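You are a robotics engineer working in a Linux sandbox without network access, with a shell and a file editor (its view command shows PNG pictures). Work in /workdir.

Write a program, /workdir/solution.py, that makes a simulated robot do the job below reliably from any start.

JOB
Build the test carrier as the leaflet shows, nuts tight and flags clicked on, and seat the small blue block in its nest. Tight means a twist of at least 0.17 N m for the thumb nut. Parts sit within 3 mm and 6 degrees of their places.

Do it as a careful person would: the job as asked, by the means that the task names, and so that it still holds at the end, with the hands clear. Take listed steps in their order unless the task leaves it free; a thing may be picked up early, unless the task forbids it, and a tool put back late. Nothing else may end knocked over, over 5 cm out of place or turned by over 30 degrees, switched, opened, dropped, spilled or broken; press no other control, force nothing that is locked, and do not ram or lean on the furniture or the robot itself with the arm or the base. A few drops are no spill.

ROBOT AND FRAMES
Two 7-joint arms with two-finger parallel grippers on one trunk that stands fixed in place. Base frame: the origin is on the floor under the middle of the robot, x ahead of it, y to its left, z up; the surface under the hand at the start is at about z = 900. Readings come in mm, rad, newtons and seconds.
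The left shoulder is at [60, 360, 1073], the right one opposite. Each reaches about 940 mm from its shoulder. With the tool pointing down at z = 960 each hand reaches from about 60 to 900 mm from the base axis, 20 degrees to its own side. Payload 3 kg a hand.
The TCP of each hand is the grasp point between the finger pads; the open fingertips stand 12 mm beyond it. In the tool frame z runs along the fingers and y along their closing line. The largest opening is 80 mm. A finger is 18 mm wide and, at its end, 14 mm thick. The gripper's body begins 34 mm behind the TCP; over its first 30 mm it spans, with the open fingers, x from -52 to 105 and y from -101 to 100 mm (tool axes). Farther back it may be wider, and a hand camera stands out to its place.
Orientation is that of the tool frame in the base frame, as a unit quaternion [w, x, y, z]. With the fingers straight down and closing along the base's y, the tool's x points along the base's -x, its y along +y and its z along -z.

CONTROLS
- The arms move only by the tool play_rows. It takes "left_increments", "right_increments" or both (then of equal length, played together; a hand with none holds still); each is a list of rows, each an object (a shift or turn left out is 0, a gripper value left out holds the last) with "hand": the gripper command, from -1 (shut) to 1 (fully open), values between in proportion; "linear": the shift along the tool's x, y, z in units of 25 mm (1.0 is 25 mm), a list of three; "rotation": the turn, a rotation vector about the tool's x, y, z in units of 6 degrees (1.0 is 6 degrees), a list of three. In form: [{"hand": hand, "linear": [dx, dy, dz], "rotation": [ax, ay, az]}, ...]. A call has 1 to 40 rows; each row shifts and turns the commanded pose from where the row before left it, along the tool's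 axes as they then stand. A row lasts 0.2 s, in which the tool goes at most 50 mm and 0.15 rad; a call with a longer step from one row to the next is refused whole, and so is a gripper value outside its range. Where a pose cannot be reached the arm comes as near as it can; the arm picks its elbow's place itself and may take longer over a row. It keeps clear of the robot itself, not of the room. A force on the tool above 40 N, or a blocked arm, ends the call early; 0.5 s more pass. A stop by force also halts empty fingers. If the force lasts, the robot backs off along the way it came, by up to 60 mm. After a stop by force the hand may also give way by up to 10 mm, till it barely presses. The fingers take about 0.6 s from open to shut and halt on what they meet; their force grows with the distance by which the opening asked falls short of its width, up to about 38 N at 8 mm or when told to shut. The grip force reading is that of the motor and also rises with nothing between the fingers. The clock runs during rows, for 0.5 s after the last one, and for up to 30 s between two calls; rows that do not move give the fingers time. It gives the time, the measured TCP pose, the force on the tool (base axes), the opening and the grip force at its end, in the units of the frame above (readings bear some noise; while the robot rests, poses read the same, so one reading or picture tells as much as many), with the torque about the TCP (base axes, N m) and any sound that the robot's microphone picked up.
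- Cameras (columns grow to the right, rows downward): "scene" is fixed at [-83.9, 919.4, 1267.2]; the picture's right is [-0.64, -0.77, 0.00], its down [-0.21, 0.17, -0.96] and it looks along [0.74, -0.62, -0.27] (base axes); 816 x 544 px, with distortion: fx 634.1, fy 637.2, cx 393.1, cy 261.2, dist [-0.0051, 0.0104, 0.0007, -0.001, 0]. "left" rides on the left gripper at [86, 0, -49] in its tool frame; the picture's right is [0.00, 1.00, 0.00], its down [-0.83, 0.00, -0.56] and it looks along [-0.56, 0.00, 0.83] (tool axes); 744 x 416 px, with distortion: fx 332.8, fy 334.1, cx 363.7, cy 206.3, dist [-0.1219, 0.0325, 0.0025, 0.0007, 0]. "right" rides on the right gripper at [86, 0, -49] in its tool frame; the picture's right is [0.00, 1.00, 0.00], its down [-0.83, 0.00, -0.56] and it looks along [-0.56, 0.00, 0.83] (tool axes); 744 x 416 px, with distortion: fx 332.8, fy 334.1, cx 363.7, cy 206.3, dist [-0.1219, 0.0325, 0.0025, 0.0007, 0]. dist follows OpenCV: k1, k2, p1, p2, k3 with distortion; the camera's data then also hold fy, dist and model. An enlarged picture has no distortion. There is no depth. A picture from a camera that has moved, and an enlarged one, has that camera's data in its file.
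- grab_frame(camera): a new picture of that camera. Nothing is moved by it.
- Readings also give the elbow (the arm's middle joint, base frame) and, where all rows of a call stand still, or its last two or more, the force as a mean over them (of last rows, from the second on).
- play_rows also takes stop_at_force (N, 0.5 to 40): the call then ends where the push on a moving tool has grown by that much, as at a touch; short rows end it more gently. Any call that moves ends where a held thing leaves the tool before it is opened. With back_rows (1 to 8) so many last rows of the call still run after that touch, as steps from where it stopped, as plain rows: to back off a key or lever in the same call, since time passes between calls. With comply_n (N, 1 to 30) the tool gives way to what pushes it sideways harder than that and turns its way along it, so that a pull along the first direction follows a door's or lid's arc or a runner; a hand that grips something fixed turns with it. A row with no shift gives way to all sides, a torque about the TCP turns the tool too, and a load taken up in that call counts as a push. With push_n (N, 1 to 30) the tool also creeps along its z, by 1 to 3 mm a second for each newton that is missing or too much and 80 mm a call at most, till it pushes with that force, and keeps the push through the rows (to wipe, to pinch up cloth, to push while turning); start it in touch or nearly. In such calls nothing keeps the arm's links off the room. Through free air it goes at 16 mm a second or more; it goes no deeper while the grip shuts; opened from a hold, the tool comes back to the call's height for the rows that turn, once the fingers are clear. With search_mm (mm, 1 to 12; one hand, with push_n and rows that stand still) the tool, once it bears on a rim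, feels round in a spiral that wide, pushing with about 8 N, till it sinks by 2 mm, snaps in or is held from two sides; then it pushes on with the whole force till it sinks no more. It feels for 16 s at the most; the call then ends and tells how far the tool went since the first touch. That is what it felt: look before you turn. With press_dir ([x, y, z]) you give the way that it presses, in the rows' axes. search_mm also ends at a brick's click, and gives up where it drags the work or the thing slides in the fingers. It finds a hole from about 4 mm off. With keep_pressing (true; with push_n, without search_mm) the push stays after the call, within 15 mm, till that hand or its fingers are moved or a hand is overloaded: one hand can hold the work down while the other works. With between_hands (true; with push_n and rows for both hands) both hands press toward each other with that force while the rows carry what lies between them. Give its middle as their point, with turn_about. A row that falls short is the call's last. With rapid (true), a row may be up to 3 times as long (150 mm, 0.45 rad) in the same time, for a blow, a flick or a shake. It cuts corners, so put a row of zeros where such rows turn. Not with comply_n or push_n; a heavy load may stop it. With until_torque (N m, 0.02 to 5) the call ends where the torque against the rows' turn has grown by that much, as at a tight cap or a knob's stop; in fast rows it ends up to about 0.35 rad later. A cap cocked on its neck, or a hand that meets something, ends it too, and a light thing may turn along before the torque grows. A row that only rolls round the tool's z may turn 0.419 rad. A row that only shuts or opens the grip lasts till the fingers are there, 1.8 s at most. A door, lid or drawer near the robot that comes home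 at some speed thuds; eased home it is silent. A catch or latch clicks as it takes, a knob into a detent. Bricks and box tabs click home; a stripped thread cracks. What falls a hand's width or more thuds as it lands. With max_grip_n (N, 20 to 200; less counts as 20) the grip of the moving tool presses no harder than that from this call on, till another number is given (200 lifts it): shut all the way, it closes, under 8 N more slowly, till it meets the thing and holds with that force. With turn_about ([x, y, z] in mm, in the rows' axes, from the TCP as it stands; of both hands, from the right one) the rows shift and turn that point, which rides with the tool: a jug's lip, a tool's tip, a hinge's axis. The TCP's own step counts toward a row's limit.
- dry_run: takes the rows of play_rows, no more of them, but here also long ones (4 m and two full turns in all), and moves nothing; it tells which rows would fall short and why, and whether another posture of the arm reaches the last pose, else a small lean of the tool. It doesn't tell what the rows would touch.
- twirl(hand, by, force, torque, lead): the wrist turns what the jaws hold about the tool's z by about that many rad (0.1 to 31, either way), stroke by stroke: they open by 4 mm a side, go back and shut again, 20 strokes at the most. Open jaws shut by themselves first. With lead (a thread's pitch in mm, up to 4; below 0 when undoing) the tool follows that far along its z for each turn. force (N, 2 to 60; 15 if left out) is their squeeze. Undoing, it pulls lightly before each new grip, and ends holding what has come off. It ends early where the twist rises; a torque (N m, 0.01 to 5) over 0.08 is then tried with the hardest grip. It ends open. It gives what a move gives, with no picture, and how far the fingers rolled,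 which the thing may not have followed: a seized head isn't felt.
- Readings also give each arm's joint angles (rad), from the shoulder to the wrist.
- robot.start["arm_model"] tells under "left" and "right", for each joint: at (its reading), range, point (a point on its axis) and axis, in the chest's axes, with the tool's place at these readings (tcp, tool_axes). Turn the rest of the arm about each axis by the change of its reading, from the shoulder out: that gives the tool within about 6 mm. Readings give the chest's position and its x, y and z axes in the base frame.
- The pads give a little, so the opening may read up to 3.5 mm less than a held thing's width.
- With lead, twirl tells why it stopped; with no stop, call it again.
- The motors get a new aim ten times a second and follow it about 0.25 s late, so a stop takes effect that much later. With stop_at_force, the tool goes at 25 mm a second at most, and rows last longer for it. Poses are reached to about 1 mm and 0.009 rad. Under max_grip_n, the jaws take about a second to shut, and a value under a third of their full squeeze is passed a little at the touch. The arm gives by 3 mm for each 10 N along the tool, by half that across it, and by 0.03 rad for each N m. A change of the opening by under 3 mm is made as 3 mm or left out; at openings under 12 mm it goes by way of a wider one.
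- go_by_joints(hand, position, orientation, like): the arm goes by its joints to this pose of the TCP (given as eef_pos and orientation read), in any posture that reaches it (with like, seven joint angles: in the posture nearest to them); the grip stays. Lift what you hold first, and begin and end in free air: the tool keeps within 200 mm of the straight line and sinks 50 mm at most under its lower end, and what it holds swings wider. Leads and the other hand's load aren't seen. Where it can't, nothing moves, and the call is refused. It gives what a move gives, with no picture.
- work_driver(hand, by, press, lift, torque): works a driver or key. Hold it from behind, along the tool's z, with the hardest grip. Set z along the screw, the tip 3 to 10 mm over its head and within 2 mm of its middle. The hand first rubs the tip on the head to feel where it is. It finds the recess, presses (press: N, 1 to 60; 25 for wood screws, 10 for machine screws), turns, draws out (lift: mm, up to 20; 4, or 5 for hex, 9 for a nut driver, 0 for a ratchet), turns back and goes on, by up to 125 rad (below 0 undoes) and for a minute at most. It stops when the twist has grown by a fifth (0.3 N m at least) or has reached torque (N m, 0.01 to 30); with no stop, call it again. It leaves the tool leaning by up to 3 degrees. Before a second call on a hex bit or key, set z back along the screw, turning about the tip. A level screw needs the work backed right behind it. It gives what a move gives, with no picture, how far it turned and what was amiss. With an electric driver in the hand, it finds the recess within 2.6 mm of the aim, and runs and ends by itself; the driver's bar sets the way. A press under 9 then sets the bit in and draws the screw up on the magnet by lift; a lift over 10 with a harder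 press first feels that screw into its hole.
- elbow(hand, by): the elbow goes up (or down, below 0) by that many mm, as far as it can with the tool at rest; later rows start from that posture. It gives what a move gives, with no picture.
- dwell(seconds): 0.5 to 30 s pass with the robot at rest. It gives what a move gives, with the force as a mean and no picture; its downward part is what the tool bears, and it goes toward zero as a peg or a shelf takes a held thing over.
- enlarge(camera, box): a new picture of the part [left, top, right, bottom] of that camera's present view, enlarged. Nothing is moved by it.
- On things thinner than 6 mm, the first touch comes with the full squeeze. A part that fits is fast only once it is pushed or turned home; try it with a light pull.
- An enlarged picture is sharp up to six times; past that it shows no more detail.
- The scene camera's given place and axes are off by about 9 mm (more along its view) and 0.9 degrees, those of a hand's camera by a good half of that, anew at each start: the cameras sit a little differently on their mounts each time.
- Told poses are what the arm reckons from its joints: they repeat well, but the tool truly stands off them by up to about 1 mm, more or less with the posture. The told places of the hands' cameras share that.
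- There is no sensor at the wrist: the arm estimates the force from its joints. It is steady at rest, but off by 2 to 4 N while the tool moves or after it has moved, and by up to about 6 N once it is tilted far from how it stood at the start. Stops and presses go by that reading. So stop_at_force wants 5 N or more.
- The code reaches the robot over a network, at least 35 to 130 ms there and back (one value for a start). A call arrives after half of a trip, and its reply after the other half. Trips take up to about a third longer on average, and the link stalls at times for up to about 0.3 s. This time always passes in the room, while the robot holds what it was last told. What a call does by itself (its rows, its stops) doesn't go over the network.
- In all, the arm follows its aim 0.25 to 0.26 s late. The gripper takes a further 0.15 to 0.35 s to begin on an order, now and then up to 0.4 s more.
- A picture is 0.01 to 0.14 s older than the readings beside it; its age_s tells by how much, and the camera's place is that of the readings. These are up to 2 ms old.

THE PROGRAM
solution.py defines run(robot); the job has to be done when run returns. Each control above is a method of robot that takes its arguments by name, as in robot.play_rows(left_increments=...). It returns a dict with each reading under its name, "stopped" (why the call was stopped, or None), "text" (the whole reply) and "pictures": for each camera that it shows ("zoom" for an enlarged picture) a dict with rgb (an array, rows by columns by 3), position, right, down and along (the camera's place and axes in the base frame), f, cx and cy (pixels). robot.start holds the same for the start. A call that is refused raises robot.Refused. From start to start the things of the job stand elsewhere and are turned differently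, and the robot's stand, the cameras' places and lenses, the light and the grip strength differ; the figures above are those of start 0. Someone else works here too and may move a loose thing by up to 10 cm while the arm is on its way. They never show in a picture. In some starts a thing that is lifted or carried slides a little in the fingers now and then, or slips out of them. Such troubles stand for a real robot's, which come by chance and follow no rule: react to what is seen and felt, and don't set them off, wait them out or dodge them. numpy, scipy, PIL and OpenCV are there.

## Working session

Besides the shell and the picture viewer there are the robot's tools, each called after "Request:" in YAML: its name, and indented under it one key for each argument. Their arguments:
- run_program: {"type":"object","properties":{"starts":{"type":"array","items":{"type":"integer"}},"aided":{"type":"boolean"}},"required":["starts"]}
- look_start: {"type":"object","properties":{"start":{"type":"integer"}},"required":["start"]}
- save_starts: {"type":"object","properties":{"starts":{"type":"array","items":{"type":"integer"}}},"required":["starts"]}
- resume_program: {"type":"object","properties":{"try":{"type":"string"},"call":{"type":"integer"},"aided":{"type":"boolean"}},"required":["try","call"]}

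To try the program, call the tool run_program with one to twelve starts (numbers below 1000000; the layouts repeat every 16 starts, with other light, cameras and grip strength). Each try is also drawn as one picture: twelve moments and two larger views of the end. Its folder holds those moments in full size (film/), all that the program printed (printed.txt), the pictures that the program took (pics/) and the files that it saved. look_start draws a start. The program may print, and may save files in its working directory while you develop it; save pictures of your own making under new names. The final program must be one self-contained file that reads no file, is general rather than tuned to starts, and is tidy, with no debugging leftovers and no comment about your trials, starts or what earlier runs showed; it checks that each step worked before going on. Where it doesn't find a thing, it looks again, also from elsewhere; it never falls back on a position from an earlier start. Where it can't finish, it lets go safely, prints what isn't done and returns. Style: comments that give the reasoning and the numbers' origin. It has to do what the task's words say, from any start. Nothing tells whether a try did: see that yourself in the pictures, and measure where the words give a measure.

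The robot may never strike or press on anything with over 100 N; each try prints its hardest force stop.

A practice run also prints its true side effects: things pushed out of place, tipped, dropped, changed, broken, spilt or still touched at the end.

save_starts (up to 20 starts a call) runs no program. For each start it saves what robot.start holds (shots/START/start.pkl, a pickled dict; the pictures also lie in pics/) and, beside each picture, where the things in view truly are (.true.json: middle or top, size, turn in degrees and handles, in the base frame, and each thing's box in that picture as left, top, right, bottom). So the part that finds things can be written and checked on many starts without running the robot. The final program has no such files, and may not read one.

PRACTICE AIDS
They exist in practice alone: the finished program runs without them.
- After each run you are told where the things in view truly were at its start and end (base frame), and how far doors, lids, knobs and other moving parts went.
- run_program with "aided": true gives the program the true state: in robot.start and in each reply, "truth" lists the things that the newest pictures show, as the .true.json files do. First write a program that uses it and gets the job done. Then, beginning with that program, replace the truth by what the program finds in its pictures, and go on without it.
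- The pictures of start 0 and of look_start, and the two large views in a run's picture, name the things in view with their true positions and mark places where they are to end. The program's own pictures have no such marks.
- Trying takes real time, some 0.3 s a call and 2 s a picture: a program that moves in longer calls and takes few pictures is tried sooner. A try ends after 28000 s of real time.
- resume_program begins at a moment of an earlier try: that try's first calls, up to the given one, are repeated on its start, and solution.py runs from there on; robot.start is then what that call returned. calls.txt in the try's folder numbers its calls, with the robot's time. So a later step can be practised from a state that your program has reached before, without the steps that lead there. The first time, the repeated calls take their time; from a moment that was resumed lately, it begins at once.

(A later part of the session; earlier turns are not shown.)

```bash
cd /workdir; cat src/70_job.py
```

```text
# ------------------------------------------------------------------------------------- the job

TRIES = 12                            # for each step; setting a fallen part upright uses up a few
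THREAD_PITCH, THREAD_TURNS = 1.0, 6   # from the start of the thread till the nut is on its washer
TORQUES = 0.25, 0.25, 0.22, 0.2       # N m: more than the 0.17 asked for, and less if the pads slip
LEDGE = 53.5                          # parts catch at this height on a stud, where its thread ends
FLAG_PUSHES = 22, 30                  # N: push fits go home under 24 N at the most


def seats_on(jig, puck):
    """The leaflet's steps. Each part's height follows from those of the parts under it."""
    def on_studs(shape, xs, z, slides):
        return [Seat(shape, jig, shift(x, 0, z), STUD_TOP - z, slides) for x in xs]

    studs = (STUD, -STUD)
    return (on_studs(BRACKET, [0], DECK, (7, 10, 14, 18, 24))
            + on_studs(SPACER, studs, DECK + 5, (1, 5, 10, 15, 20))
            + on_studs(PUCK, [0], DECK + 21, (0.5, 4))
            + on_studs(WASHER, studs, DECK + 29, (9, 11, 13))
            + on_studs(NUT, studs, DECK + 32 + THREAD_PITCH * THREAD_TURNS, (-1,))
            + [Seat(FLAG, puck, shift(0, y, 9.5), 10.5, (1.5,)) for y in studs]
            + [Seat(BLOCK, puck, shift(z=8), 16, (0.5, 3))])


class Job(Bench):
    """The handling of the parts."""

    def __init__(self, robot):
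        super().__init__(robot)
        self.fastened = set()

    # Going in and out

    def descend(self, arm, way, part):
        """Goes down through these poses, ready to stop at a touch."""
        if arm.move(*way, speed=25, stop_at=10)['stopped']:
            raise Trouble(f'the hand met something on its way to the {part.shape.name}')

    def withdraw(self, arm, way):
        """Lifts the hand through those poses of a way that lie above it. A part that sticks is let go."""
        def rest_of_way():
            return [pose for pose in way[:-1] if pose[2, 3] > arm.pose[2, 3] + 1] + way[-1:]

        if part := self.load(arm):
            with contextlib.suppress(Slip):
                if not arm.move(*rest_of_way(), speed=25, stop_at=15)['stopped']:
                    return
            self.lose(part)
        if arm.is_squeezing:
            arm.grip(arm.opening + RELEASE_PLAY)
        arm.move(*rest_of_way(), speed=80)

    def rise(self, arm, top):
        """Lifts the hand straight up to the height of the pose top."""
        self.withdraw(arm, [raised(arm.aim, top[2, 3] - arm.aim[2, 3])])

    def release(self, part, pose, base=None):
        arm = part.on
        if not self.load(arm):
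            raise Slip(f'the {part.shape.name} has slipped out')
        arm.grip(max(GRIPS[part.shape].width, arm.opening) + RELEASE_PLAY)
        part.put(pose, base)

    # Taking a part

    def choose_grasp(self, part, seat, failed):
        """Plans a grasp. If another loose part leaves too little room, that one is set aside first."""
        grasp, _ = plan_grasp(self.arms, part, seat, self.things, failed)
        if seat and (not grasp or grasp.room < 0):
            for other in self.others(part):
                if other.shape in GRIPS and other.on is None and apart(other.pose, part.pose) < 130:
                    freed, _ = plan_grasp(self.arms, part, seat, self.others(other), failed)
                    if freed and freed.room > 2:
                        self.pick(other, None, failed)
                        self.set_aside(other)
                        return self.choose_grasp(part, seat, failed)
        if not grasp:
            raise Trouble(f'there is no room to grasp the {part.shape.name}')
        return grasp

    def correct(self, grasp):
        """The grasp for where its part and the neighbours are seen now."""
        arm, part = grasp.arm, grasp.part
        if part in self.recheck([arm.look()], part.pose):
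            self.lose(part)
            raise Trouble(f'the {part.shape.name} is not where it was')
        clouds = clouds_for(part, self.things)
        exact = Grasp(arm, part, grasp.yaw, grasp.bends).weigh(*clouds)
        if exact.room < min(grasp.room, AMPLE) - 2:
            exact = exact.improved(clouds, 150, np.random.default_rng(0))
        if exact.room <= SCANT:
            raise Trouble(f'there is less room at the {part.shape.name} than it seemed')
        return exact

    def close_on(self, grasp):
        """Shuts the fingers on the part. Gives the poses in the tool frame at which it may sit then."""
        arm, part = grasp.arm, grasp.part
        if grasp.needs_tips:   # the counter's height is felt better than it is known
            arm.move(raised(arm.aim, -5), speed=4, stop_at=5)
            arm.move(raised(arm.aim, 0.5))
        held = inverse(arm.pose) @ part.pose
        arm.grip(0)
        # The pads give by up to 3.5 mm; a part that has not turned square yet reads wider.
        if not -3.5 < arm.opening - grasp.grip.width < 2 + 0.5 * np.abs(grasp.bends[[1, 3]]).sum():
            closed = arm.opening
            arm.grip(grasp.opening)
            self.lose(part)
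            raise Trouble(f'the fingers closed to {closed:.1f} mm on the {part.shape.name}')
        # Closing draws the part to the middle between the fingers, and may turn it square to them.
        holds = [shift(y=-apply(held, grasp.pinch)[1]) @ held]
        for skew, lean in ((0.5, 0.5), (0, 0), (0, 1)):
            square = Grasp(arm, part, grasp.yaw, grasp.bends * (1, skew, 1, lean, 1, 1, 1))
            holds.append(inverse(square.tool) @ part.pose)
        part.local, part.on = holds.pop(), arm
        return holds

    def pick(self, part, seat, failed):
        """Takes a loose part, lifts it and measures how it sits in the fingers."""
        grasp = self.choose_grasp(part, seat, failed)
        arm = grasp.arm
        self.travel(arm, grasp.way[-1], grasp.opening)
        grasp = self.correct(grasp)
        arm.move(grasp.way[-1], opening=grasp.opening)
        failed.append(grasp)   # till it has proved good
        try:
            self.descend(arm, grasp.way[-2:0:-1], part)
            before, views = part.pose, [arm.look()]
            if is_in_view(part, views, self.things):
                if settle(part, views, self.things, 2.5) < PRESENT or apart(before, part.pose) > 3:
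                    self.lose(part)
                    raise Trouble(f'the {part.shape.name} has moved')
            grasp = Grasp(arm, part, grasp.yaw, grasp.bends)
            arm.glide(grasp.way[1])
            self.descend(arm, grasp.way[:1], part)
            holds = self.close_on(grasp)
            failed.pop()
        finally:
            self.withdraw(arm, grasp.way)
        if part.on is not arm:
            raise Trouble(f'the {part.shape.name} has not come along')
        self.check_hold(arm.look(), part, holds)

    def set_aside(self, part, seat=None):
        """Sets the part in the hand down on bare counter, as upright as the hand can."""
        arm = part.on
        tool, short = plan_staging(self.arms, part, seat, self.others(part), *self.counter)
        top = raised(tool, CARRY - COUNTER)
        self.travel(arm, top)
        try:
            if not arm.move(raised(tool, 6), speed=25, stop_at=8)['stopped']:
                arm.move(raised(tool, -15), speed=6, stop_at=5)
            pose = tool @ part.local
            self.release(part, raised(pose, COUNTER - apply(pose, part.shape.points)[:, 2].min()))
            if short > 5:   # it tips onto its foot or onto its side
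                self.lose(part)
        finally:
            self.rise(arm, top)

    # Putting a part on

    def ease_past(self, part, goal):
        """Rocks a part down from the present height by 5 mm, to the pose goal. It sways about its
        place with three unlike periods, so that its holes often cross the studs' middles, and
        bears on what holds it up with 5 N at most. Says whether it has followed."""
        arm, rows = part.on, 22
        height, phase = arm.aim[2, 3] - (goal @ inverse(part.local))[2, 3], 0
        for lower in (height / 2, 0):
            for size in (2, 2, 2.6, 2.6):
                poses = []
                for k in range(1, rows + 1):
                    x, y, yaw = size * min(1, k / 2, (rows - k) / 2) * np.sin((phase + k) * np.array([1.1, 0.83, 0.61]))
                    sway = shift(x, y, np.interp(k, (0, 14), (height, lower))) @ turn('z', 0.6 * yaw)
                    poses.append(goal @ sway @ inverse(part.local))
                arm.follow(poses)
                height, phase = lower, phase + rows
                if arm.pose[2, 3] - arm.aim[2, 3] < 1:
                    break
            else:
                return False
        return True

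    def thread_on(self, part, seat, home):
        """Lowers a part past the places where it can catch; says whether it got past them all."""
        arm, has_two_holes = part.on, part.shape in (BRACKET, PUCK)

        def tool(height):
            return raised(home, height) @ inverse(part.local)

        arm.move(tool(CARRY - home[2, 3]), tool(seat.mouth + 5), speed=50)
        arm.glide(tool(seat.mouth + 2.5))
        ledge = self.jig.pose[2, 3] + LEDGE - home[2, 3]
        for catch in (seat.mouth, ledge) if part.shape in (BRACKET, SPACER, PUCK) else (seat.mouth,):
            # Other parts mostly slip over the chamfer of their stud, pin or nest by themselves.
            is_easy = catch == seat.mouth and not has_two_holes
            if not is_easy or arm.move(tool(catch - 4), speed=8, stop_at=6)['stopped']:
                if arm.move(tool(catch + 1), speed=20, stop_at=12)['stopped']:
                    return False
                if not self.ease_past(part, raised(home, catch - 4)):
                    return False
            if part.shape.period:   # with one end caught, a wide part swings in the fingers and is hardly felt
                arm.move(tool(catch - 6), speed=10)
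                before = part.points()
                self.check_hold(arm.look(), part)
                if np.max(part.points()[:, 2] - before[:, 2]) > 3.5:
                    return False
        return True

    def place(self, part, seat):
        """Takes the part in the hand to its seat, lowers it by feel and lets go. If it cannot go
        there the way it is held, it is set down to be grasped anew."""
        arm, cloud = part.on, Cloud(self.others(part), seat.pose)
        placing, cost = plan_placing(arm, part.local, seat, cloud)
        if cost > 1.5 * RELAY or abs(tilt_of(part.local)) > 60:
            return self.set_aside(part, seat)
        yaw, slide = placing
        top = raised(seat.pose @ turn('z', yaw), CARRY - seat.pose[2, 3]) @ inverse(part.local)
        self.travel(arm, top)
        view = arm.look()
        self.check_jig(view)
        self.check_hold(view, part)
        home = seat.pose @ turn('z', yaw)
        tool = raised(home, slide) @ inverse(part.local)
        if arm.room([tool], GRIPS[part.shape].width + RELEASE_PLAY, Cloud(self.others(part), home)) < SCANT - 2:
            raise Trouble(f'the {part.shape.name} has slid so far that the hand has no room')
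        try:
            if not self.thread_on(part, seat, home):
                raise Trouble(f'the {part.shape.name} does not go on')
            arm.move(raised(arm.aim, home[2, 3] + slide - part.pose[2, 3]), speed=15, stop_at=10)
            self.release(part, home, seat.base)
        finally:
            self.rise(arm, top)

    def is_seated(self, part, views):
        """Whether these views show a part in its seat and all the way down."""
        home = part.local
        match = fit([(view, part) for view in views], {part: (0.6, 0.6, 3, 1, 1, 1)}, (3, 2, 1), self.things)
        high, part.local = (part.local - home)[2, 3], home
        return match >= GOOD_MATCH and high < 2

    def inspect(self, part, seat):
        """Checks a part that has been put on: in a picture from where the hand is, and if that
        leaves a doubt, from several sides."""
        views = [self.arms[0].look()]
        if self.find_jig(views, part) and self.is_seated(part, views):
            return
        views = self.look_round(part.pose)
        is_jig_there = self.find_jig(views, part)
        if not (is_jig_there and self.is_seated(part, views)):
            self.lose(part)
            if not is_jig_there:
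                self.lose(self.jig)
            self.find_lost(seat)
            if part.on is None:
                raise Trouble(f'the {part.shape.name} is not in its place')

    # Making parts fast

    def free_rolls(self, part, height, opening):
        """The arm that can turn farthest with its TCP so high over a part's underside, pointing
        straight down, and the highest and lowest roll that it has room for."""
        cloud, choices = Cloud(self.others(part), part.pose), []
        for arm in self.arms:
            rolls = np.linspace(arm.most_roll - 6, 6 - arm.most_roll, 31)
            rooms = [arm.room([self.over(arm, part, height, roll)], opening, cloud) for roll in rolls]
            for is_free, group in itertools.groupby(zip(rolls, rooms), key=lambda entry: entry[1] > 0):
                span = [roll for roll, _ in group]
                if is_free:   # changing arms takes time
                    choices.append((span[0] - span[-1] + 30 * (arm is self.arms[0]), arm, span[0], span[-1]))
        if not choices:
            raise Trouble(f'there is no room over the {part.shape.name}')
        return max(choices, key=lambda choice: choice[0])[1:]

    @staticmethod
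    def over(arm, part, height, roll):
        return arm.pose_of(np.r_[raised(part.pose, height)[:3, 3], roll, 0, 0])

    def tighten(self, nut, seat):
        """Runs a nut down its thread in long light strokes and has the wrist tighten it."""
        grip = GRIPS[NUT]
        height, opening = NUT.height + 1, grip.width + 8   # the fingertips end over the nest's rim
        arm, first, last = self.free_rolls(nut, height + self.turns_made(nut, seat) - THREAD_TURNS, opening)
        top = self.over(arm, nut, height + CARRY - nut.pose[2, 3], first)
        self.travel(arm, top, opening)
        self.check_jig(arm.look())
        try:
            self.descend(arm, [self.over(arm, nut, height, first)], nut)
            # The last quarter turn is left to the wrist, which feels the nut come home.
            while (stroke := min(first - last, (THREAD_TURNS - 0.25 - self.turns_made(nut, seat)) * 360)) > 50:
                arm.glide(self.over(arm, nut, height, first))
                arm.grip(grip.width - 4.5)   # about 20 N
                arm.roll(stroke, THREAD_PITCH)
                nut.local = raised(nut.local, -THREAD_PITCH * stroke / 360)
                arm.grip(opening)
                arm.roll(-stroke)
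            arm.move(self.over(arm, nut, height, min(first, (first + last) / 2 + 60)))
            for torque in TORQUES:
                reply = arm.call('twirl', hand=arm.side, by=12, force=15, torque=torque, lead=THREAD_PITCH)
                if 'rose to the torque' in (reply['stopped'] or ''):
                    break
            else:
                raise Trouble('the nut has not come tight')
            nut.local = raised(nut.local, (self.turns_made(nut, seat) - THREAD_TURNS) * THREAD_PITCH)
        finally:
            self.rise(arm, top)

    @staticmethod
    def turns_made(nut, seat):
        return (seat.pose - nut.pose)[2, 3] / THREAD_PITCH

    def click_on(self, flag):
        """Presses on a flag with the shut fingertips till it is heard to snap."""
        height = FLAG.height + FINGERTIP
        arm, first, last = self.free_rolls(flag, height, 2)
        pressing = self.over(arm, flag, height, np.clip(arm.numbers(arm.pose)[3], last, first))
        self.travel(arm, raised(pressing, 45), 2)
        self.check_jig(arm.look())
        pressing[:3, 3] = raised(flag.pose, height)[:3, 3]
        arm.has_heard_snap = False
        try:
            self.descend(arm, [raised(pressing, 6)], flag)
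            for push in FLAG_PUSHES:
                if not arm.has_heard_snap:   # the arm gives by less than 0.8 mm for each newton
                    arm.glide(raised(pressing, 4))
                    arm.move(raised(pressing, -0.8 * push), speed=4, stop_at=push)
        finally:
            self.rise(arm, raised(pressing, 45))
        if not arm.has_heard_snap:
            flag.put(flag.pose)
            raise Trouble('the flag has not clicked')

    # The steps

    def find_lost(self, seat):
        """Finds what is lost. A part may well have fallen into its seat, or have caught on the way."""
        if self.jig in self.lost:
            self.relocate_jig()
        while self.lost:
            part = self.lost[0]
            is_due = part.shape is seat.shape
            self.relocate(part, (seat.pose[2, 3], COUNTER + LEDGE) if is_due else ())
            if is_due:
                seat.claim(part)

    def mount(self, seat):
        """Does one of the leaflet's steps, or checks it again, and makes good what goes wrong."""
        failed, setbacks = [], 0
        for _ in range(TRIES):
            try:
                load = self.load(self.arms[0])
                self.find_lost(seat)
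                part = self.part_for(seat)
                if load and (load is not part or setbacks > 1):
                    self.set_aside(load)
                    continue
                if part.on is None:
                    self.pick(part, seat, failed)
                if part.on in self.arms:
                    self.place(part, seat)
                if part.on is seat.base:
                    self.inspect(part, seat)
                    if part.shape in (NUT, FLAG) and part not in self.fastened:
                        self.tighten(part, seat) if part.shape is NUT else self.click_on(part)
                        self.fastened.add(part)
                        self.inspect(part, seat)
                    return
            except Gone:
                raise
            except Trouble as trouble:
                print(f'Setback: {trouble}.')
                setbacks = setbacks + 1 if self.load(self.arms[0]) else 0
        raise Trouble(f'the {seat.shape.name} could not be put in its place')

    def part_for(self, seat):
        """The part that is in this seat or on its way there, else the nearest loose one."""
        parts = [part for part in self.all(seat.shape) if part.on is not seat.base or apart(part.pose, seat.pose) < 5]
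        return min(parts, key=lambda part: (part.on is None, apart(part.pose, seat.pose)))

    def stand_clear(self):
        """Sets down what is in the hand and takes it away from the work."""
        arm = self.arms[0]
        if part := self.load(arm):
            self.set_aside(part)
        self.go(arm, arm.waiting)


def run(robot):
    job, steps = Job(robot), None
    try:
        job.survey()
        puck, = job.all(PUCK)
        seats = seats_on(job.jig, puck)
        steps = list(seats)
        while steps:
            job.mount(steps[0])
            steps.pop(0)
        # A last look at all that shows from above.
        job.look_at(raised(puck.pose, 25), (CARRY + 90, OVER_ALL), list(job.arms))
        steps = [seat for seat in seats if seat.shape in (NUT, FLAG, BLOCK)]
        while steps:
            job.mount(steps[0])
            steps.pop(0)
        print('The carrier is built, its nuts are tight, its flags clicked on, and the block is in its nest.')
    except Trouble as trouble:
        undone = 'all steps' if steps is None else ', '.join(seat.shape.name for seat in steps)
        print(f'Stopped: {trouble}. Not done: {undone}.')
    try:
        job.stand_clear()
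    except Trouble as trouble:
        print(f'The hand is not clear of the work: {trouble}.')
```

```bash
cd /workdir; cat dev/hook.py dev/off.py dev/lg.sh dev/mix.sh build.sh /tmp/ed.py; ls runs | tail -30
```

```text
# ======================================================================= DEV HOOK (not in the final program)
import time as _time, pickle as _pickle, os as _os, traceback as _tb
np.set_printoptions(precision=2, suppress=True, linewidth=200)
class _D: quiet=False; job=None; n=0; shots=[]; truth=None; calls=0; t0=_time.time(); log=None; fits=[]; robot=None
def _log(*a):
    if _D.log is None: _D.log=open('log.txt','w')
    print(*a,file=_D.log,flush=True)
def _desc(T): return np.r_[T[:3,3],Rotation.from_matrix(T[:3,:3]).as_euler('ZYX',degrees=True)].round(1)
def _delta(T): return np.r_[T[:3,3],np.degrees(Rotation.from_matrix(T[:3,:3]).as_rotvec())].round(2)
_call0=Arm.call
def _call(self,control,**k):
    t=_time.time(); _D.calls+=1; h=self.side
    try: r=_call0(self,control,**k)
    except Trouble as e:
        _log('  #%d %s %s RAISED %s'%(_D.calls,h[0],control,e),self.numbers(self.pose).round(1),'w',self.opening,self.readings.get('stopped')); raise
    if control=='enlarge': _D.reply=r; return r
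    rows=k.get(h+'_increments',[]); hand=[x['hand'] for x in rows if 'hand' in x]
    extra=[l for l in r['text'].split('\n') if not l.startswith(('clock','left_','right_','chest','left joints','right joints','stops so far','truth')) and l.strip()]
    _log('  #%d t%.0f %s %s n%d%s%s'%(_D.calls,r['clock'],h[0],control[:5],len(rows),' hand%.0f'%((hand[0]+1)*40) if hand else '',' stop%g'%k['stop_at_force'] if 'stop_at_force' in k else ''),self.numbers(self.pose).round(1),'F',r[h+'_ft_force'],'w',r[h+'_width'],'J',np.round(r[h+'_joint angles'],1)[:3].tolist(),'sw %.0f'%np.linalg.norm(self.links(self.pose)[1][1]-r[h+'_elbow']),'(%.0fs)'%(_time.time()-t),' | '.join(extra)[:300])
    return r
Arm.call=_call
_NAMES={'jig':'belt jig','bracket':'belt bracket','puck':'carrier puck','spacer':'spacer','washer':'washer','block':'small block','thumb nut':'thumb nut','flag':'sensor flag'}
_look0=Arm.look
def _look(self):
    v=_look0(self); r=_D.reply; p=r['pictures']['zoom']
    v.rgb=p['rgb']; v.n=_D.n; _D.n+=1; v.truth=r.get('truth')
    state=[(t.shape.name,t.pose.copy(),t.on is self) for t in _D.job.things]
    _pickle.dump(dict(pic={k:p[k] for k in('rgb','f','cx','cy')},tool=self.pose,mount=self.camera.local.copy(),opening=self.opening,side=self.side,truth=v.truth,things=state),open('view%03d.pkl'%v.n,'wb'))
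    _log('  #%d look %d'%(_D.calls,v.n),self.side,*[l for l in r['text'].split('\n') if 'heard' in l])
    return v
Arm.look=_look
def _err(view,thing):
    c=[t for t in (view.truth or []) if t['name']==_NAMES.get(thing.shape.name)]
    if not c: return ''
    mid=apply(thing.pose,(0,0,thing.shape.height/2)); t=min(c,key=lambda t:np.linalg.norm(t['centre']-mid))
    return 'ERR %s yaw %.1f truetilt %s'%((mid-t['centre']).round(1),wrap(heading(thing.pose[:,0])-t['yaw'],thing.shape.period or 1e-6),t.get('tilt'))
def _draw(view,things,others):
    im=cv2.resize((255*(view.rgb[...,::-1]/255.)**0.7).astype(np.uint8),None,fx=2,fy=2,interpolation=cv2.INTER_CUBIC)
    for t in things:
        P=view.visible_edges(t,others)[0] if t.shape.name!='fingers' else apply(t.pose,t.shape.edges[:,:3])
        if len(P):
            for u in view.project(P)[0]: cv2.circle(im,(int((u[0]+.5)*32-8),int((u[1]+.5)*32-8)),14,(0,255,0),-1,cv2.LINE_AA,4)
    cv2.imwrite('o%03d.jpg'%view.n,im)
_fit0=fit
def fit(sightings,freedom,reaches,others=()):
    m=_fit0(sightings,freedom,reaches,others)
    if not _D.quiet and 0<len(sightings)<=3 and hasattr(sightings[0][0],'n'):
        v=sightings[0][0]
        _log('     fit v%d %.2f'%(v.n,m),*['%s %s %s;'%(t.shape.name,_desc(t.pose),_err(v,t)) for t in dict.fromkeys(t for _,t in sightings) if t.shape.name!='fingers'])
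        v.drawn=getattr(v,'drawn',set())|{t for _,t in sightings}; _draw(v,v.drawn,others)
    return m
def _wrap(owner,name,after=None):
    f=getattr(owner,name)
    def g(self,*a,**k):
        _log('>',name,*[x.shape.name for x in a if hasattr(x,'shape') and isinstance(x.shape,Shape)][:1],'[%.0f real, %.0f cpu]'%(_time.time()-_D.t0,_time.process_time()))
        r=f(self,*a,**k)
        if after: after(self,r,*a)
        return r
    setattr(owner,name,g)
def _after_survey(job,r):
    for t in job.things: _log('    thing',t.shape.name,_desc(t.pose)[:4])
def _after_cal(job,r,views): _log('    cal %.2f'%r,_desc(job.jig.pose)[:4],*[(a.side,_delta(inverse(nominal_mount())@a.camera.local)) for a in job.arms])
def _after_grasp(job,g,*a): _log('    grasp',g.arm.side,'yaw',g.yaw,'bends',g.bends.round(1),'room %.1f cost %.1f'%(g.room,g.cost))
def _after_reloc(job,r,part,*a): _log('    found',part.shape.name,_desc(part.pose),'truth',[(t['centre'],t['yaw'],t.get('tilt')) for t in (_D.reply.get('truth') or []) if t['name']==_NAMES.get(part.shape.name)])
_fh0=Job.find_hold
def _fh(self,view,part,guesses=()):
    exp=part.local; _D.quiet=True; m=_fh0(self,view,part,guesses); _D.quiet=False; L=shift(z=GRIPS[part.shape].depth)
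    _log('    hold v%d %.2f'%(view.n,m),'moved',_delta(inverse(L)@part.local@inverse(exp)@L),_desc(part.pose),_err(view,part)); view.drawn=getattr(view,'drawn',set())|{part}; _draw(view,view.drawn,self.things)
    return m
Job.find_hold=_fh
def _quiet(owner,name):
    f=getattr(owner,name)
    def g(self,*a,**k):
        q=_D.quiet; _D.quiet=True
        try: return f(self,*a,**k)
        finally: _D.quiet=q
    setattr(owner,name,g)
_quiet(Overhead,'find')
_re0=Job.recheck
def _re(self,views,place,*a):
    q=_D.quiet; _D.quiet=True; before={t:t.pose for t in self.things}; r=_re0(self,views,place,*a); _D.quiet=q
    near=[t for t in self.things if t.on is None and apart(t.pose,place)<130+t.shape.radius]
    _log('    recheck v%d'%views[0].n,*['%s %s;'%(t.shape.name,'MISSING' if t in r else '%.1f'%apart(t.pose,before[t])) for t in near],*[_err(views[0],t) for t in near if apart(t.pose,place)<6]); _draw(views[0],near,self.things)
    return r
Job.recheck=_re
for _n,_a in dict(survey=_after_survey,calibrate=_after_cal,search=None,relocate=_after_reloc,relocate_jig=None,click_on=None,choose_grasp=_after_grasp,pick=None,place=None,set_aside=None,inspect=None,tighten=None,ease_past=None).items(): _wrap(Job,_n,_a)
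_init0=Job.__init__
def _init(self,robot): _init0(self,robot); _D.job=self
Job.__init__=_init
_print0=print
def print(*a,**k):
    _print0(*a,**k)
    if 'file' not in k: _log('!!!',*a)
_run0=run
def run(robot):
    try: _run0(robot)
    except Exception: print(_tb.format_exc())
    _log('END [%.0f real, %.0f cpu]'%(_time.time()-_D.t0,_time.process_time()))
import sys,glob,pickle,json,time,os
import numpy as np, cv2
np.set_printoptions(precision=2,suppress=True,linewidth=200)
for f in sorted(glob.glob('/workdir/src/*.py')): exec(compile(open(f).read(),f,'exec'))
def qpose(p,q):
    T=shift(*p); T[:3,:3]=Rotation.from_quat([*q[1:],q[0]]).as_matrix(); return T
def pinhole(p):
    if 'dist' not in p: return p
    K=np.array([[p['f'],0,p['cx']],[0,p['fy'],p['cy']],[0,0,1]]); N=K.copy(); N[1,1]=p['f']
    return dict(rgb=cv2.undistort(p['rgb'],K,np.array(p['dist']),None,N),f=p['f'],cx=p['cx'],cy=p['cy'])
def mkview(s,cams):
    h=s['hand']; r=s['read']; p=pinhole(s['pic'])
    v=View(p,qpose(r[h+'_eef_pos'],r[h+'_orientation']),cams[h],r[h+'_width']); v.rgb=p['rgb']; v.tag=s['tag']; v.hand=h
    return v
def cams(): return {h:Thing(None,nominal_mount()) for h in ('left','right')}
def load(path,c=None):
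    c=c or cams(); return [mkview(s,c) for s in pickle.load(open(path,'rb'))],c
def survey(n): return load(glob.glob(f'/workdir/runs/01[12]_start{n}/shots.pkl')[0])
def cal0():
    x=np.load('/workdir/dev/cal0_tool.npy'); a=np.arctan2(.5615,.8275)
    A0=np.array([[0,1,0],[-np.cos(a),0,-np.sin(a)],[-np.sin(a),0,np.cos(a)]])
    T=shift(*(np.array([85.6,0,-48.5])+x[4:7])); T[:3,:3]=(Rotation.from_rotvec(x[7:10]).as_matrix()@A0).T; return T
SH={'belt jig':'JIG','belt bracket':'BRACKET','carrier puck':'PUCK','spacer':'SPACER','washer':'WASHER','small block':'BLOCK','thumb nut':'NUT','sensor flag':'FLAG'}
def truth(n):
    T={}
    for c in ('scene','left','right'):
        for t in json.load(open(f'/workdir/shots/{n%16}/pics/000_{c}.true.json'))['things']: T[(t['name'],tuple(t['centre']))]=t
    out=[]
    for t in T.values():
        if t['name'] in SH:
            s=globals()[SH[t['name']]]; out.append(Thing(s,shift(*t['centre'][:2],COUNTER+(REST if s in(BRACKET,WASHER) else 0))@turn('z',t['yaw'])))
    return out
def draw(v,things,others=(),z=1,gamma=0.7,crop=None):
    im=(255*(v.rgb[...,::-1]/255.)**gamma).astype(np.uint8)
    im=cv2.resize(im,None,fx=z,fy=z,interpolation=cv2.INTER_CUBIC)
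    for t in things:
        P=v.visible_edges(t,others)[0] if t is not v.fingers else apply(t.pose,t.shape.edges[:,:3])
        if len(P):
            for u in v.project(P)[0]: cv2.circle(im,(int((u[0]+.5)*z*16-8),int((u[1]+.5)*z*16-8)),16,(0,255,0),-1,cv2.LINE_AA,4)
    return im
def desc(T):
    return np.r_[T[:3,3],Rotation.from_matrix(T[:3,:3]).as_euler('ZYX',degrees=True)]
def delta(T): return np.r_[T[:3,3],np.degrees(Rotation.from_matrix(T[:3,:3]).as_rotvec())]
def grid(ims,out,cols=2):
    h=max(i.shape[0] for i in ims); w=max(i.shape[1] for i in ims)
    M=np.zeros(((len(ims)+cols-1)//cols*h,cols*w,3),np.uint8)
    for k,i in enumerate(ims): M[k//cols*h:k//cols*h+i.shape[0],k%cols*w:k%cols*w+i.shape[1]]=i
    cv2.imwrite(out,M)
NAMES={s.name:s for s in (JIG,REST_BAR,RAIL,BRACKET,SPACER,PUCK,WASHER,NUT,FLAG,BLOCK,CUP,MEASURE,LEAFLET,BOTTLES)}
def runview(run,n):
    d=pickle.load(open(f'/workdir/runs/{run}/view{n:03d}.pkl','rb'))
    v=View(d['pic'],d['tool'],Thing(None,d['mount']),d['opening']); v.rgb=d['pic']['rgb']; v.truth=d['truth']; v.side=d['side']
    v.things=[Thing(NAMES[a],b) for a,b,c in d['things']]; v.held=[t for t,(a,b,c) in zip(v.things,d['things']) if c]
    return v
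def rect(v,F,u,w,k=1.5):
    a,b=np.meshgrid(np.arange(u[0],u[1],1/k),np.arange(w[1],w[0],-1/k))
    uv=v.project(apply(F,np.c_[a.ravel(),b.ravel(),0*a.ravel()]))[0].astype(np.float32).reshape(*a.shape,2)
    return cv2.remap(v.rgb[...,::-1].copy(),uv[...,0],uv[...,1],cv2.INTER_CUBIC)
class FakeRobot:
    def __init__(s,n): s.start=pickle.load(open(f'/workdir/shots/{n%16}/start.pkl','rb'))
def runjob(run,n):
    """A Job with the things as they were known at view n of a run (stack linked to the jig)."""
    v=runview(run,n); job=Job(FakeRobot(int(run.split('start')[1]))); job.seen=v.things; job.jig,=job.all(JIG)
    for t in job.seen:
        if t is not job.jig and t not in v.held and apart(t.pose,job.jig.pose)<45 and t.pose[2,3]>920: t.put(t.pose,job.jig)
    if job.arms[0].side!=v.side: job.arms.reverse()
    a=job.arms[0]; a.camera=v.camera; r=a.readings; r[a.side+'_eef_pos']=v.tool[:3,3]; q=Rotation.from_matrix(v.tool[:3,:3]).as_quat(); r[a.side+'_orientation']=[q[3],*q[:3]]; a.aim=a.pose
    for t in v.held: t.put(t.pose,a)
    return job,v
def top(things,out,x=(330,830),y=(-330,430),k=1.6,extra=()):
    im=np.full((int((x[1]-x[0])*k),int((y[1]-y[0])*k),3),255,np.uint8)
    for t in list(things)+list(extra):
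        P=t.points(); P=P[np.argsort(P[:,2])]
        for p in P:
            c=cv2.applyColorMap(np.uint8([[np.clip((p[2]-900)*2.5,0,255)]]),cv2.COLORMAP_JET)[0,0]
            cv2.circle(im,(int((y[1]-p[1])*k),int((x[1]-p[0])*k)),1,[int(q) for q in c],-1)
    if out: cv2.imwrite(out,im)
    return im
def crop(v,things,centre,r_mm=45,size=440,others=None):
    c,d=v.project(np.array([centre],float)); c=c[0]; r=r_mm*v.lens[0,0]/d[0]; z=size/(2*r); x0,y0=c[0]-r,c[1]-r
    im=cv2.warpAffine((255*(v.rgb[...,::-1]/255.)**0.7).astype(np.uint8),np.float32([[z,0,-x0*z],[0,z,-y0*z]]),(size,size),flags=cv2.INTER_CUBIC)
    for t,col in zip(things,((0,255,0),(0,0,255),(255,0,255),(255,255,0))*5):
        P=v.visible_edges(t,others or [])[0]
        if len(P):
            for u in v.project(P)[0]: cv2.circle(im,(int((u[0]-x0)*z),int((u[1]-y0)*z)),1,col,-1)
    return im
#!/bin/sh
# lg.sh RUN from-pattern to-pattern
awk -v a="$2" -v b="$3" 'index($0,a){p=1} p{print} p&&b!=""&&index($0,b){exit}' runs/$1/log.txt | sed 's/stopped in row \([0-9]*\) ([a-z]* hand): the force on the tool changed by as much.*/STOP(force) row \1/; s/play_ //; s/  */ /g; s/\[ /[/g; s/ truetilt/ tt/g' | cut -c1-${W:-200}
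#!/bin/sh
# mix.sh "layouts for drop practice" seed
cd /workdir; (cat src/*.py dev/hook.py; echo "_DROPS=[$1]; _SEED=$2; _LIMIT=1700"; cat dev/drop.py) > solution.py; python -m py_compile solution.py
#!/bin/sh
# build.sh [dev]: concatenates src into solution.py
cd /workdir; cat src/*.py > solution.py
[ "$1" = dev ] && cat dev/hook.py >> solution.py
python -m py_compile solution.py && wc -l solution.py
def sub(f,a,b,n=1):
    s=open(f).read(); assert s.count(a)>=1,(f,a); assert n!=1 or s.count(a)==1,(f,a,s.count(a)); open(f,'w').write(s.replace(a,b))
def span(f,a,b,new):
    s=open(f).read(); i=s.index(a); j=s.index(b,i) if b else len(s); open(f,'w').write(s[:i]+new+s[j:])
S,V,A,P,B,J=('/workdir/src/%s.py'%n for n in ('20_shapes','30_vision','40_arm','50_plan','60_bench','70_job'))
022_start62
022_start63
023_start24
023_start25
023_start26
023_start28
023_start48
023_start49
023_start50
023_start51
023_start53
023_start67
023_start72
023_start73
024_start101
024_start102
024_start103
025_start102
026_start70
026_start74
026_start75
026_start76
026_start77
026_start78
026_start79
026_start82
026_start84
026_start85
026_start86
026_start87
```

```bash
cd /workdir; W=210 dev/lg.sh 026_start86 "> pick" "END" | head -70; cat runs/026_start86/printed.txt | head -30
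```

```text
> pick bracket [83 real, 18 cpu]
> choose_grasp bracket [83 real, 18 cpu]
 grasp left yaw 0 bends [42.2 0. 37.8 -12. 0. -8. 0. ] room 0.4 cost 58.3
 #26 t66 l n22 hand35 [522.6 213.3 1008.3 -118.2 37.8 -12.3] F [-1.1, 1.6, -2.6] w 35.4 J [0.1, -0.2, 0.2] sw 14 (14s) 
 #27 look 10 left
 recheck v10 jig 1.0; leaflet 0.4; bracket 0.7; bracket rest 0.0; ERR [0.3 0.3 0.5] yaw -0.5 tt 0 
 #28 t68 l n3 hand38 [522.9 213.8 1009.1 -116.4 37.7 -14. ] F [-1.0, 2.5, -2.9] w 38.4 J [0.1, -0.2, 0.2] sw 15 (1s) 
 #29 t71 l n15 stop10 [522.1 213.7 939.3 -116.4 37.7 -14. ] F [-1.0, 2.0, -2.2] w 38.4 J [0.1, -0.0, 0.2] sw 18 (2s) 
 #30 look 11 left
 fit v11 1.00 bracket [567.9 214.2 912.5 179.4 -0. 0. ] ERR [-0.1 0.2 0. ] yaw -0.6 tt 0;
 #31 t72 l n3 [522.3 213.6 938. -115.8 37.8 -14. ] F [-0.5, 2.4, -2.3] w 38.4 J [0.1, -0.0, 0.2] sw 19 (1s) 
 #32 t74 l n4 stop10 [522.5 213.6 921.6 -115.8 37.8 -14. ] F [-1.6, 1.6, -2.6] w 38.4 J [0.1, 0.0, 0.2] sw 23 (1s) 
 #33 t75 l n1 hand0 [522.1 213.2 921.6 -115.8 37.9 -14.3] F [-2.4, 1.2, -2.3] w 27.7 J [0.1, 0.0, 0.2] sw 23 (1s) 
 #34 l play_rows RAISED a part has slipped out of the left hand [522.1 213.1 954.6 -116. 38.1 -14.4] w 0.0 stopped in row 8 (left hand): the held thing left the tool; the commanded pose is now the measured one
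 #35 t78 l n1 hand9 [522.1 213.2 955. -116. 38.1 -14.4] F [-1.1, 2.0, -2.8] w 10.0 J [0.1, -0.1, 0.2] sw 16 (2s) 
 #36 t80 l n7 [521.8 213.8 1009.1 -115.7 37.7 -13.9] F [-2.5, 1.3, -3.2] w 10.0 J [0.1, -0.2, 0.2] sw 16 (1s) 
!!! Setback: the bracket has not come along.
> relocate bracket [131 real, 25 cpu]
> search [131 real, 25 cpu]
 #37 t83 l n11 hand80 [578.9 222.1 1110.2 -105.4 20.1 -0.2] F [-0.9, -0.6, -2.7] w 80.0 J [0.4, -0.2, -0.1] sw 4 (2s) 
 #38 look 12 left
 #39 t86 l n11 hand80 [567.4 228.4 1109.9 -45.4 20. 0.2] F [-1.4, -0.2, -1.0] w 80.0 J [0.3, -0.1, 0.1] sw 3 (2s) 
 #40 look 13 left
 #41 t91 l n24 hand80 [557. 211.3 1109.8 61.4 20.3 -0.2] F [-0.2, -0.1, -0.1] w 80.0 J [0.2, 0.1, 0.1] sw 1 (4s) 
 #42 look 14 left
 recheck v12 jig 1.2; leaflet MISSING; bracket rest 0.3; 
 found bracket [558.1 238.8 900. 1.5 -0. 0. ] truth [([558.0, 239.0, 902.0], 2.0, 0)]
> pick bracket [185 real, 38 cpu]
> choose_grasp bracket [185 real, 38 cpu]
!!! Setback: there is no room to grasp the bracket.
> pick bracket [197 real, 45 cpu]
> choose_grasp bracket [197 real, 45 cpu]
!!! Setback: there is no room to grasp the bracket.
> pick bracket [204 real, 53 cpu]
> choose_grasp bracket [204 real, 53 cpu]
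!!! Setback: there is no room to grasp the bracket.
> pick bracket [212 real, 60 cpu]
> choose_grasp bracket [212 real, 60 cpu]
!!! Setback: there is no room to grasp the bracket.
> pick bracket [219 real, 67 cpu]
> choose_grasp bracket [219 real, 67 cpu]
!!! Setback: there is no room to grasp the bracket.
> pick bracket [228 real, 75 cpu]
> choose_grasp bracket [228 real, 75 cpu]
!!! Setback: there is no room to grasp the bracket.
> pick bracket [242 real, 83 cpu]
> choose_grasp bracket [242 real, 83 cpu]
!!! Setback: there is no room to grasp the bracket.
> pick bracket [250 real, 90 cpu]
> choose_grasp bracket [250 real, 90 cpu]
!!! Setback: there is no room to grasp the bracket.
> pick bracket [257 real, 97 cpu]
> choose_grasp bracket [257 real, 97 cpu]
!!! Setback: there is no room to grasp the bracket.
> pick bracket [273 real, 105 cpu]
> choose_grasp bracket [273 real, 105 cpu]
!!! Setback: there is no room to grasp the bracket.
> pick bracket [289 real, 112 cpu]
> choose_grasp bracket [289 real, 112 cpu]
!!! Setback: there is no room to grasp the bracket.
!!! Stopped: the bracket could not be put in its place. Not done: bracket, spacer, spacer, puck, washer, washer, thumb nut, thumb nut, flag, flag, block.
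 #43 t126 l n22 hand80 [337.5 519. 1250.5 15.3 -0.1 0.1] F [-0.3, 0.6, -1.2] w 80.0 J [-0.1, -0.8, -0.2] sw 81 (20s) 
END [333 real, 120 cpu]
Setback: the bracket has not come along.
Setback: there is no room to grasp the bracket.
Setback: there is no room to grasp the bracket.
Setback: there is no room to grasp the bracket.
Setback: there is no room to grasp the bracket.
Setback: there is no room to grasp the bracket.
Setback: there is no room to grasp the bracket.
Setback: there is no room to grasp the bracket.
Setback: there is no room to grasp the bracket.
Setback: there is no room to grasp the bracket.
Setback: there is no room to grasp the bracket.
Setback: there is no room to grasp the bracket.
Stopped: the bracket could not be put in its place. Not done: bracket, spacer, spacer, puck, washer, washer, thumb nut, thumb nut, flag, flag, block.
```

```bash
cd /workdir; grep -n "!!!" runs/026_start84/log.txt; cat runs/026_start84/printed.txt | head; cat /tmp/gs.py; cat /tmp/w1.py; cat dev/drop.py; cat dev/t15.py
```

```text
127:!!! Setback: the spacer has moved.
304:!!! Setback: the washer is not in its place.
311:!!! Setback: there is less room at the washer than it seemed.
318:!!! Setback: there is less room at the washer than it seemed.
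482:!!! Setback: the thumb nut has not come along.
726:!!! The carrier is built, its nuts are tight, its flags clicked on, and the block is in its nest.
Setback: the spacer has moved.
Setback: the washer is not in its place.
Setback: there is less room at the washer than it seemed.
Setback: there is less room at the washer than it seemed.
Setback: the thumb nut has not come along.
The carrier is built, its nuts are tight, its flags clicked on, and the block is in its nest.
import glob,re,sys
for f in sorted(glob.glob('runs/%s/log.txt'%sys.argv[1])):
    L=open(f).read().split('\n'); cur=None
    for l in L+['> inspect']:
        if l.startswith('> choose_grasp'): name=l.split('[')[0][15:].strip()
        if l.strip().startswith('grasp '): cur=dict(name=name,g=re.sub(r'\s+',' ',l.strip()[6:]),rounds=0,ev=[])
        if cur:
            if ' n24 ' in l: cur['rounds']+=1
            if l.startswith('!!!'): cur['ev'].append(l[4:50])
            if l.startswith('> set_aside'): cur['ev'].append('ASIDE')
            if l.startswith('> inspect'):
                if cur['name'] in sys.argv[2].split(','): print(f.split('/')[1],cur['name'],cur['g'],'rounds',cur['rounds'],cur['ev'])
                cur=None
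exec(open('/workdir/dev/off.py').read())
import re
R=FakeRobot(0); job=Job(R); arms={a.side[0]:a for a in job.arms}
m=R.start['arm_model']['left']; print(np.array(m['range']).round(2).tolist()); print(np.array(m['point']).round(0).tolist()); print(np.array(m['axis']).round(2).tolist(), m['at'])
def bend(a,tool):
    (last,wrist),(_,elbow),_=a.links(tool); f=unit(wrist-elbow); ahead=unit(wrist-a.shoulder); side=unit(np.cross((0,0,1),ahead)); n=np.cross(side,f)
    return np.degrees(np.arcsin(tool[:3,2]@n))
a=arms['l']; print('start',bend(a,a.pose), np.degrees(np.pi-1.475))
rows=[]
for f in sorted(glob.glob('runs/02[3-6]*/log.txt')):
    w=[]
    for l in open(f):
        q=re.match(r'\s+#(\d+) t\d+ ([lr]) .*?\[([^\]]*)\] F .* sw (\d+)',l)
        if q:
            a=arms[q[2]]; num=np.array(q[3].split(),float); w.append((bend(a,a.pose_of(num)),int(q[4]),int(q[1]),q[2],num.round().tolist(),'reach' in l))
    w.sort(); rows+=w
    if w: print(f.split('/')[1],'%.0f'%w[0][0],w[0][1:],'| max sw',max(x[1] for x in w),'| reach',[x[2] for x in w if x[5]][:3])
b=np.array([r[0] for r in rows]); s=np.array([r[1] for r in rows])
for lo in range(-20,90,10):
    k=(b>=lo)&(b<lo+10)
    if k.any(): print(lo,k.sum(),np.percentile(s[k],[50,90,100]))
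# ---- drop practice (dev only)
class _Done(Exception): pass
_wd0=Job.withdraw
_D.drop=0
def _wd(self,arm,way):
    part=self.load(arm)
    if part and _D.drop and len(way)>1:
        _D.drop-=1; rng=_D.rng; h=rng.uniform(35,85); tilt=rng.choice([0,0,20,40])*rng.choice([-1,1])
        top=way[-1]; p=raised(top,way[0][2,3]+h-top[2,3])
        arm.move(*[w for w in way[1:-1] if w[2,3]<p[2,3]],p,speed=60)
        q=p@shift(*rng.uniform(-10,10,2),0)@turn('y',tilt)@turn('x',rng.uniform(-6,6))
        if arm.room([q],80,Cloud(self.others(part),q))>3: arm.move(q,speed=60)
        else: tilt=0
        _log('!!! DROP',part.shape.name,'h %.0f tilt %d'%(h,tilt),_desc(part.pose))
        self.lose(part); arm.grip(GRIPS[part.shape].width+8); arm.move(p,top); return
    return _wd0(self,arm,way)
Job.withdraw=_wd
def _place_stub(self,part,seat):
    placing,cost=plan_placing(part.on,part.local,seat,Cloud(self.others(part),seat.pose))
    if cost>1.5*RELAY or abs(tilt_of(part.local))>60: return self.set_aside(part,seat)
    _log('!!! RECOVERED',part.shape.name,'tilt %.0f'%tilt_of(part.local)); self.set_aside(part); raise _Done()
def _run_drop(robot,n):
    _D.rng=np.random.default_rng(n+_SEED); job=Job(robot); job.survey(); puck,=job.all(PUCK); Job.place=_place_stub
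    seats=list({s.shape:s for s in seats_on(job.jig,puck)}.values()); _D.rng.shuffle(order:=list(range(len(seats))))
    global TRIES; TRIES=7
    for k in order:
        _D.drop=1
        if _time.time()-_D.t0>_LIMIT: break
        try: job.mount(seats[k])
        except _Done: pass
        except Trouble as e:
            print('GAVE UP',e)
            for t in list(job.lost): job.lost.remove(t); job.seen.remove(t)
            try: job.stand_clear()
            except Trouble as e: print('stand clear:',e); break
        except Exception: print(_tb.format_exc()); break
    job.stand_clear()
_run1=run
def run(robot):
    n=int(_os.getcwd().split('start')[-1]); _log('layout',n,_os.getcwd())
    if n not in _DROPS: return _run1(robot)
    try: _run_drop(robot,n)
    except Exception: print(_tb.format_exc())
    _log('END [%.0f real, %.0f cpu]'%(_time.time()-_D.t0,_time.process_time()))
exec(open('/workdir/dev/t6.py').read().split("if __name__=='__main__':\n  st")[0])
class R:
    def __init__(s,n): s.start=pickle.load(open(f'shots/{n}/start.pkl','rb'))
for n in map(int,sys.argv[1:]) if sys.argv[1:] else range(16):
    T=world(n); job=Job(R(n)); job.seen=T; arms=job.arms
    V,c=survey(n); V=V[:8]
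    for h in c: c[h].local=C[n][h]
    job.bare_spots=Overhead(V,*WORK_AREA,[T[-1]]).bare_spots([t for t in T if t.shape in GRIPS])
    st=job.all(LEAFLET)[0]; T.append(Thing(BOTTLES,turn("z",-heading(st.pose[:,0])),st)); jig=job.all(JIG)[0]; puck=job.all(PUCK)[0]; out=[]; t0=time.time()
    for seat in seats_on(jig,puck):
        part=job.part_for(seat)
        for rep in range(2):
            g,_=plan_grasp(arms,part,seat,T)
            others=Cloud(job.others(part),seat.pose)
            if g is None: out.append(part.shape.name+':NONE'); break
            held=inverse(g.tool)@part.pose; pl,c=plan_placing(g.arm,held,seat,others)
            b=''.join(' %s%.0f'%(k,v) for k,v in zip(('o','sk','t','ln','sh','w','side'),g.bends) if abs(v)>=0.8 and not(k=='o' and part is puck) and not (k=='sk' and not part.shape.period))
            s='%s %s'%(part.shape.name.split()[-1][:3],g.arm.side[0].upper())+b+(' R%.0f'%g.room if g.room<7 else '')+(' RELAY' if c>RELAY else (' d%.0f'%pl[1] if pl[1]>7 else '')+(' c%.0f'%c if c>12 else ''))
            if len(s)>6: out.append(s)
            if c<=RELAY: break
            old=part.pose; part.local,part.on=held,g.arm; t1=time.time()
            keep=g.arm.readings; g.arm.readings=dict(keep); g.arm.readings[g.arm.side+'_eef_pos']=g.way[-1][:3,3]
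            tool,short=plan_staging(arms,part,seat,job.others(part),job.bare_spots); g.arm.readings=keep
            part.put(tool@held); out.append('->%s %.0fs'%(desc(part.pose)[[0,1,3]].round(),time.time()-t1))
        part.put(seat.pose@shift(z=-6*(seat.shape is NUT)),seat.base)
        if seat.shape in (NUT,FLAG):
            a,f,l=job.free_rolls(part,28 if seat.shape is NUT else 37.6,33 if seat.shape is NUT else 2)
            if f-l<280: out.append('%s span %s %.0f..%.0f'%(seat.shape.name[-4:],a.side[0],f,l))
    print(n,'%.0fs'%(time.time()-t0),' | '.join(out),flush=True)
```

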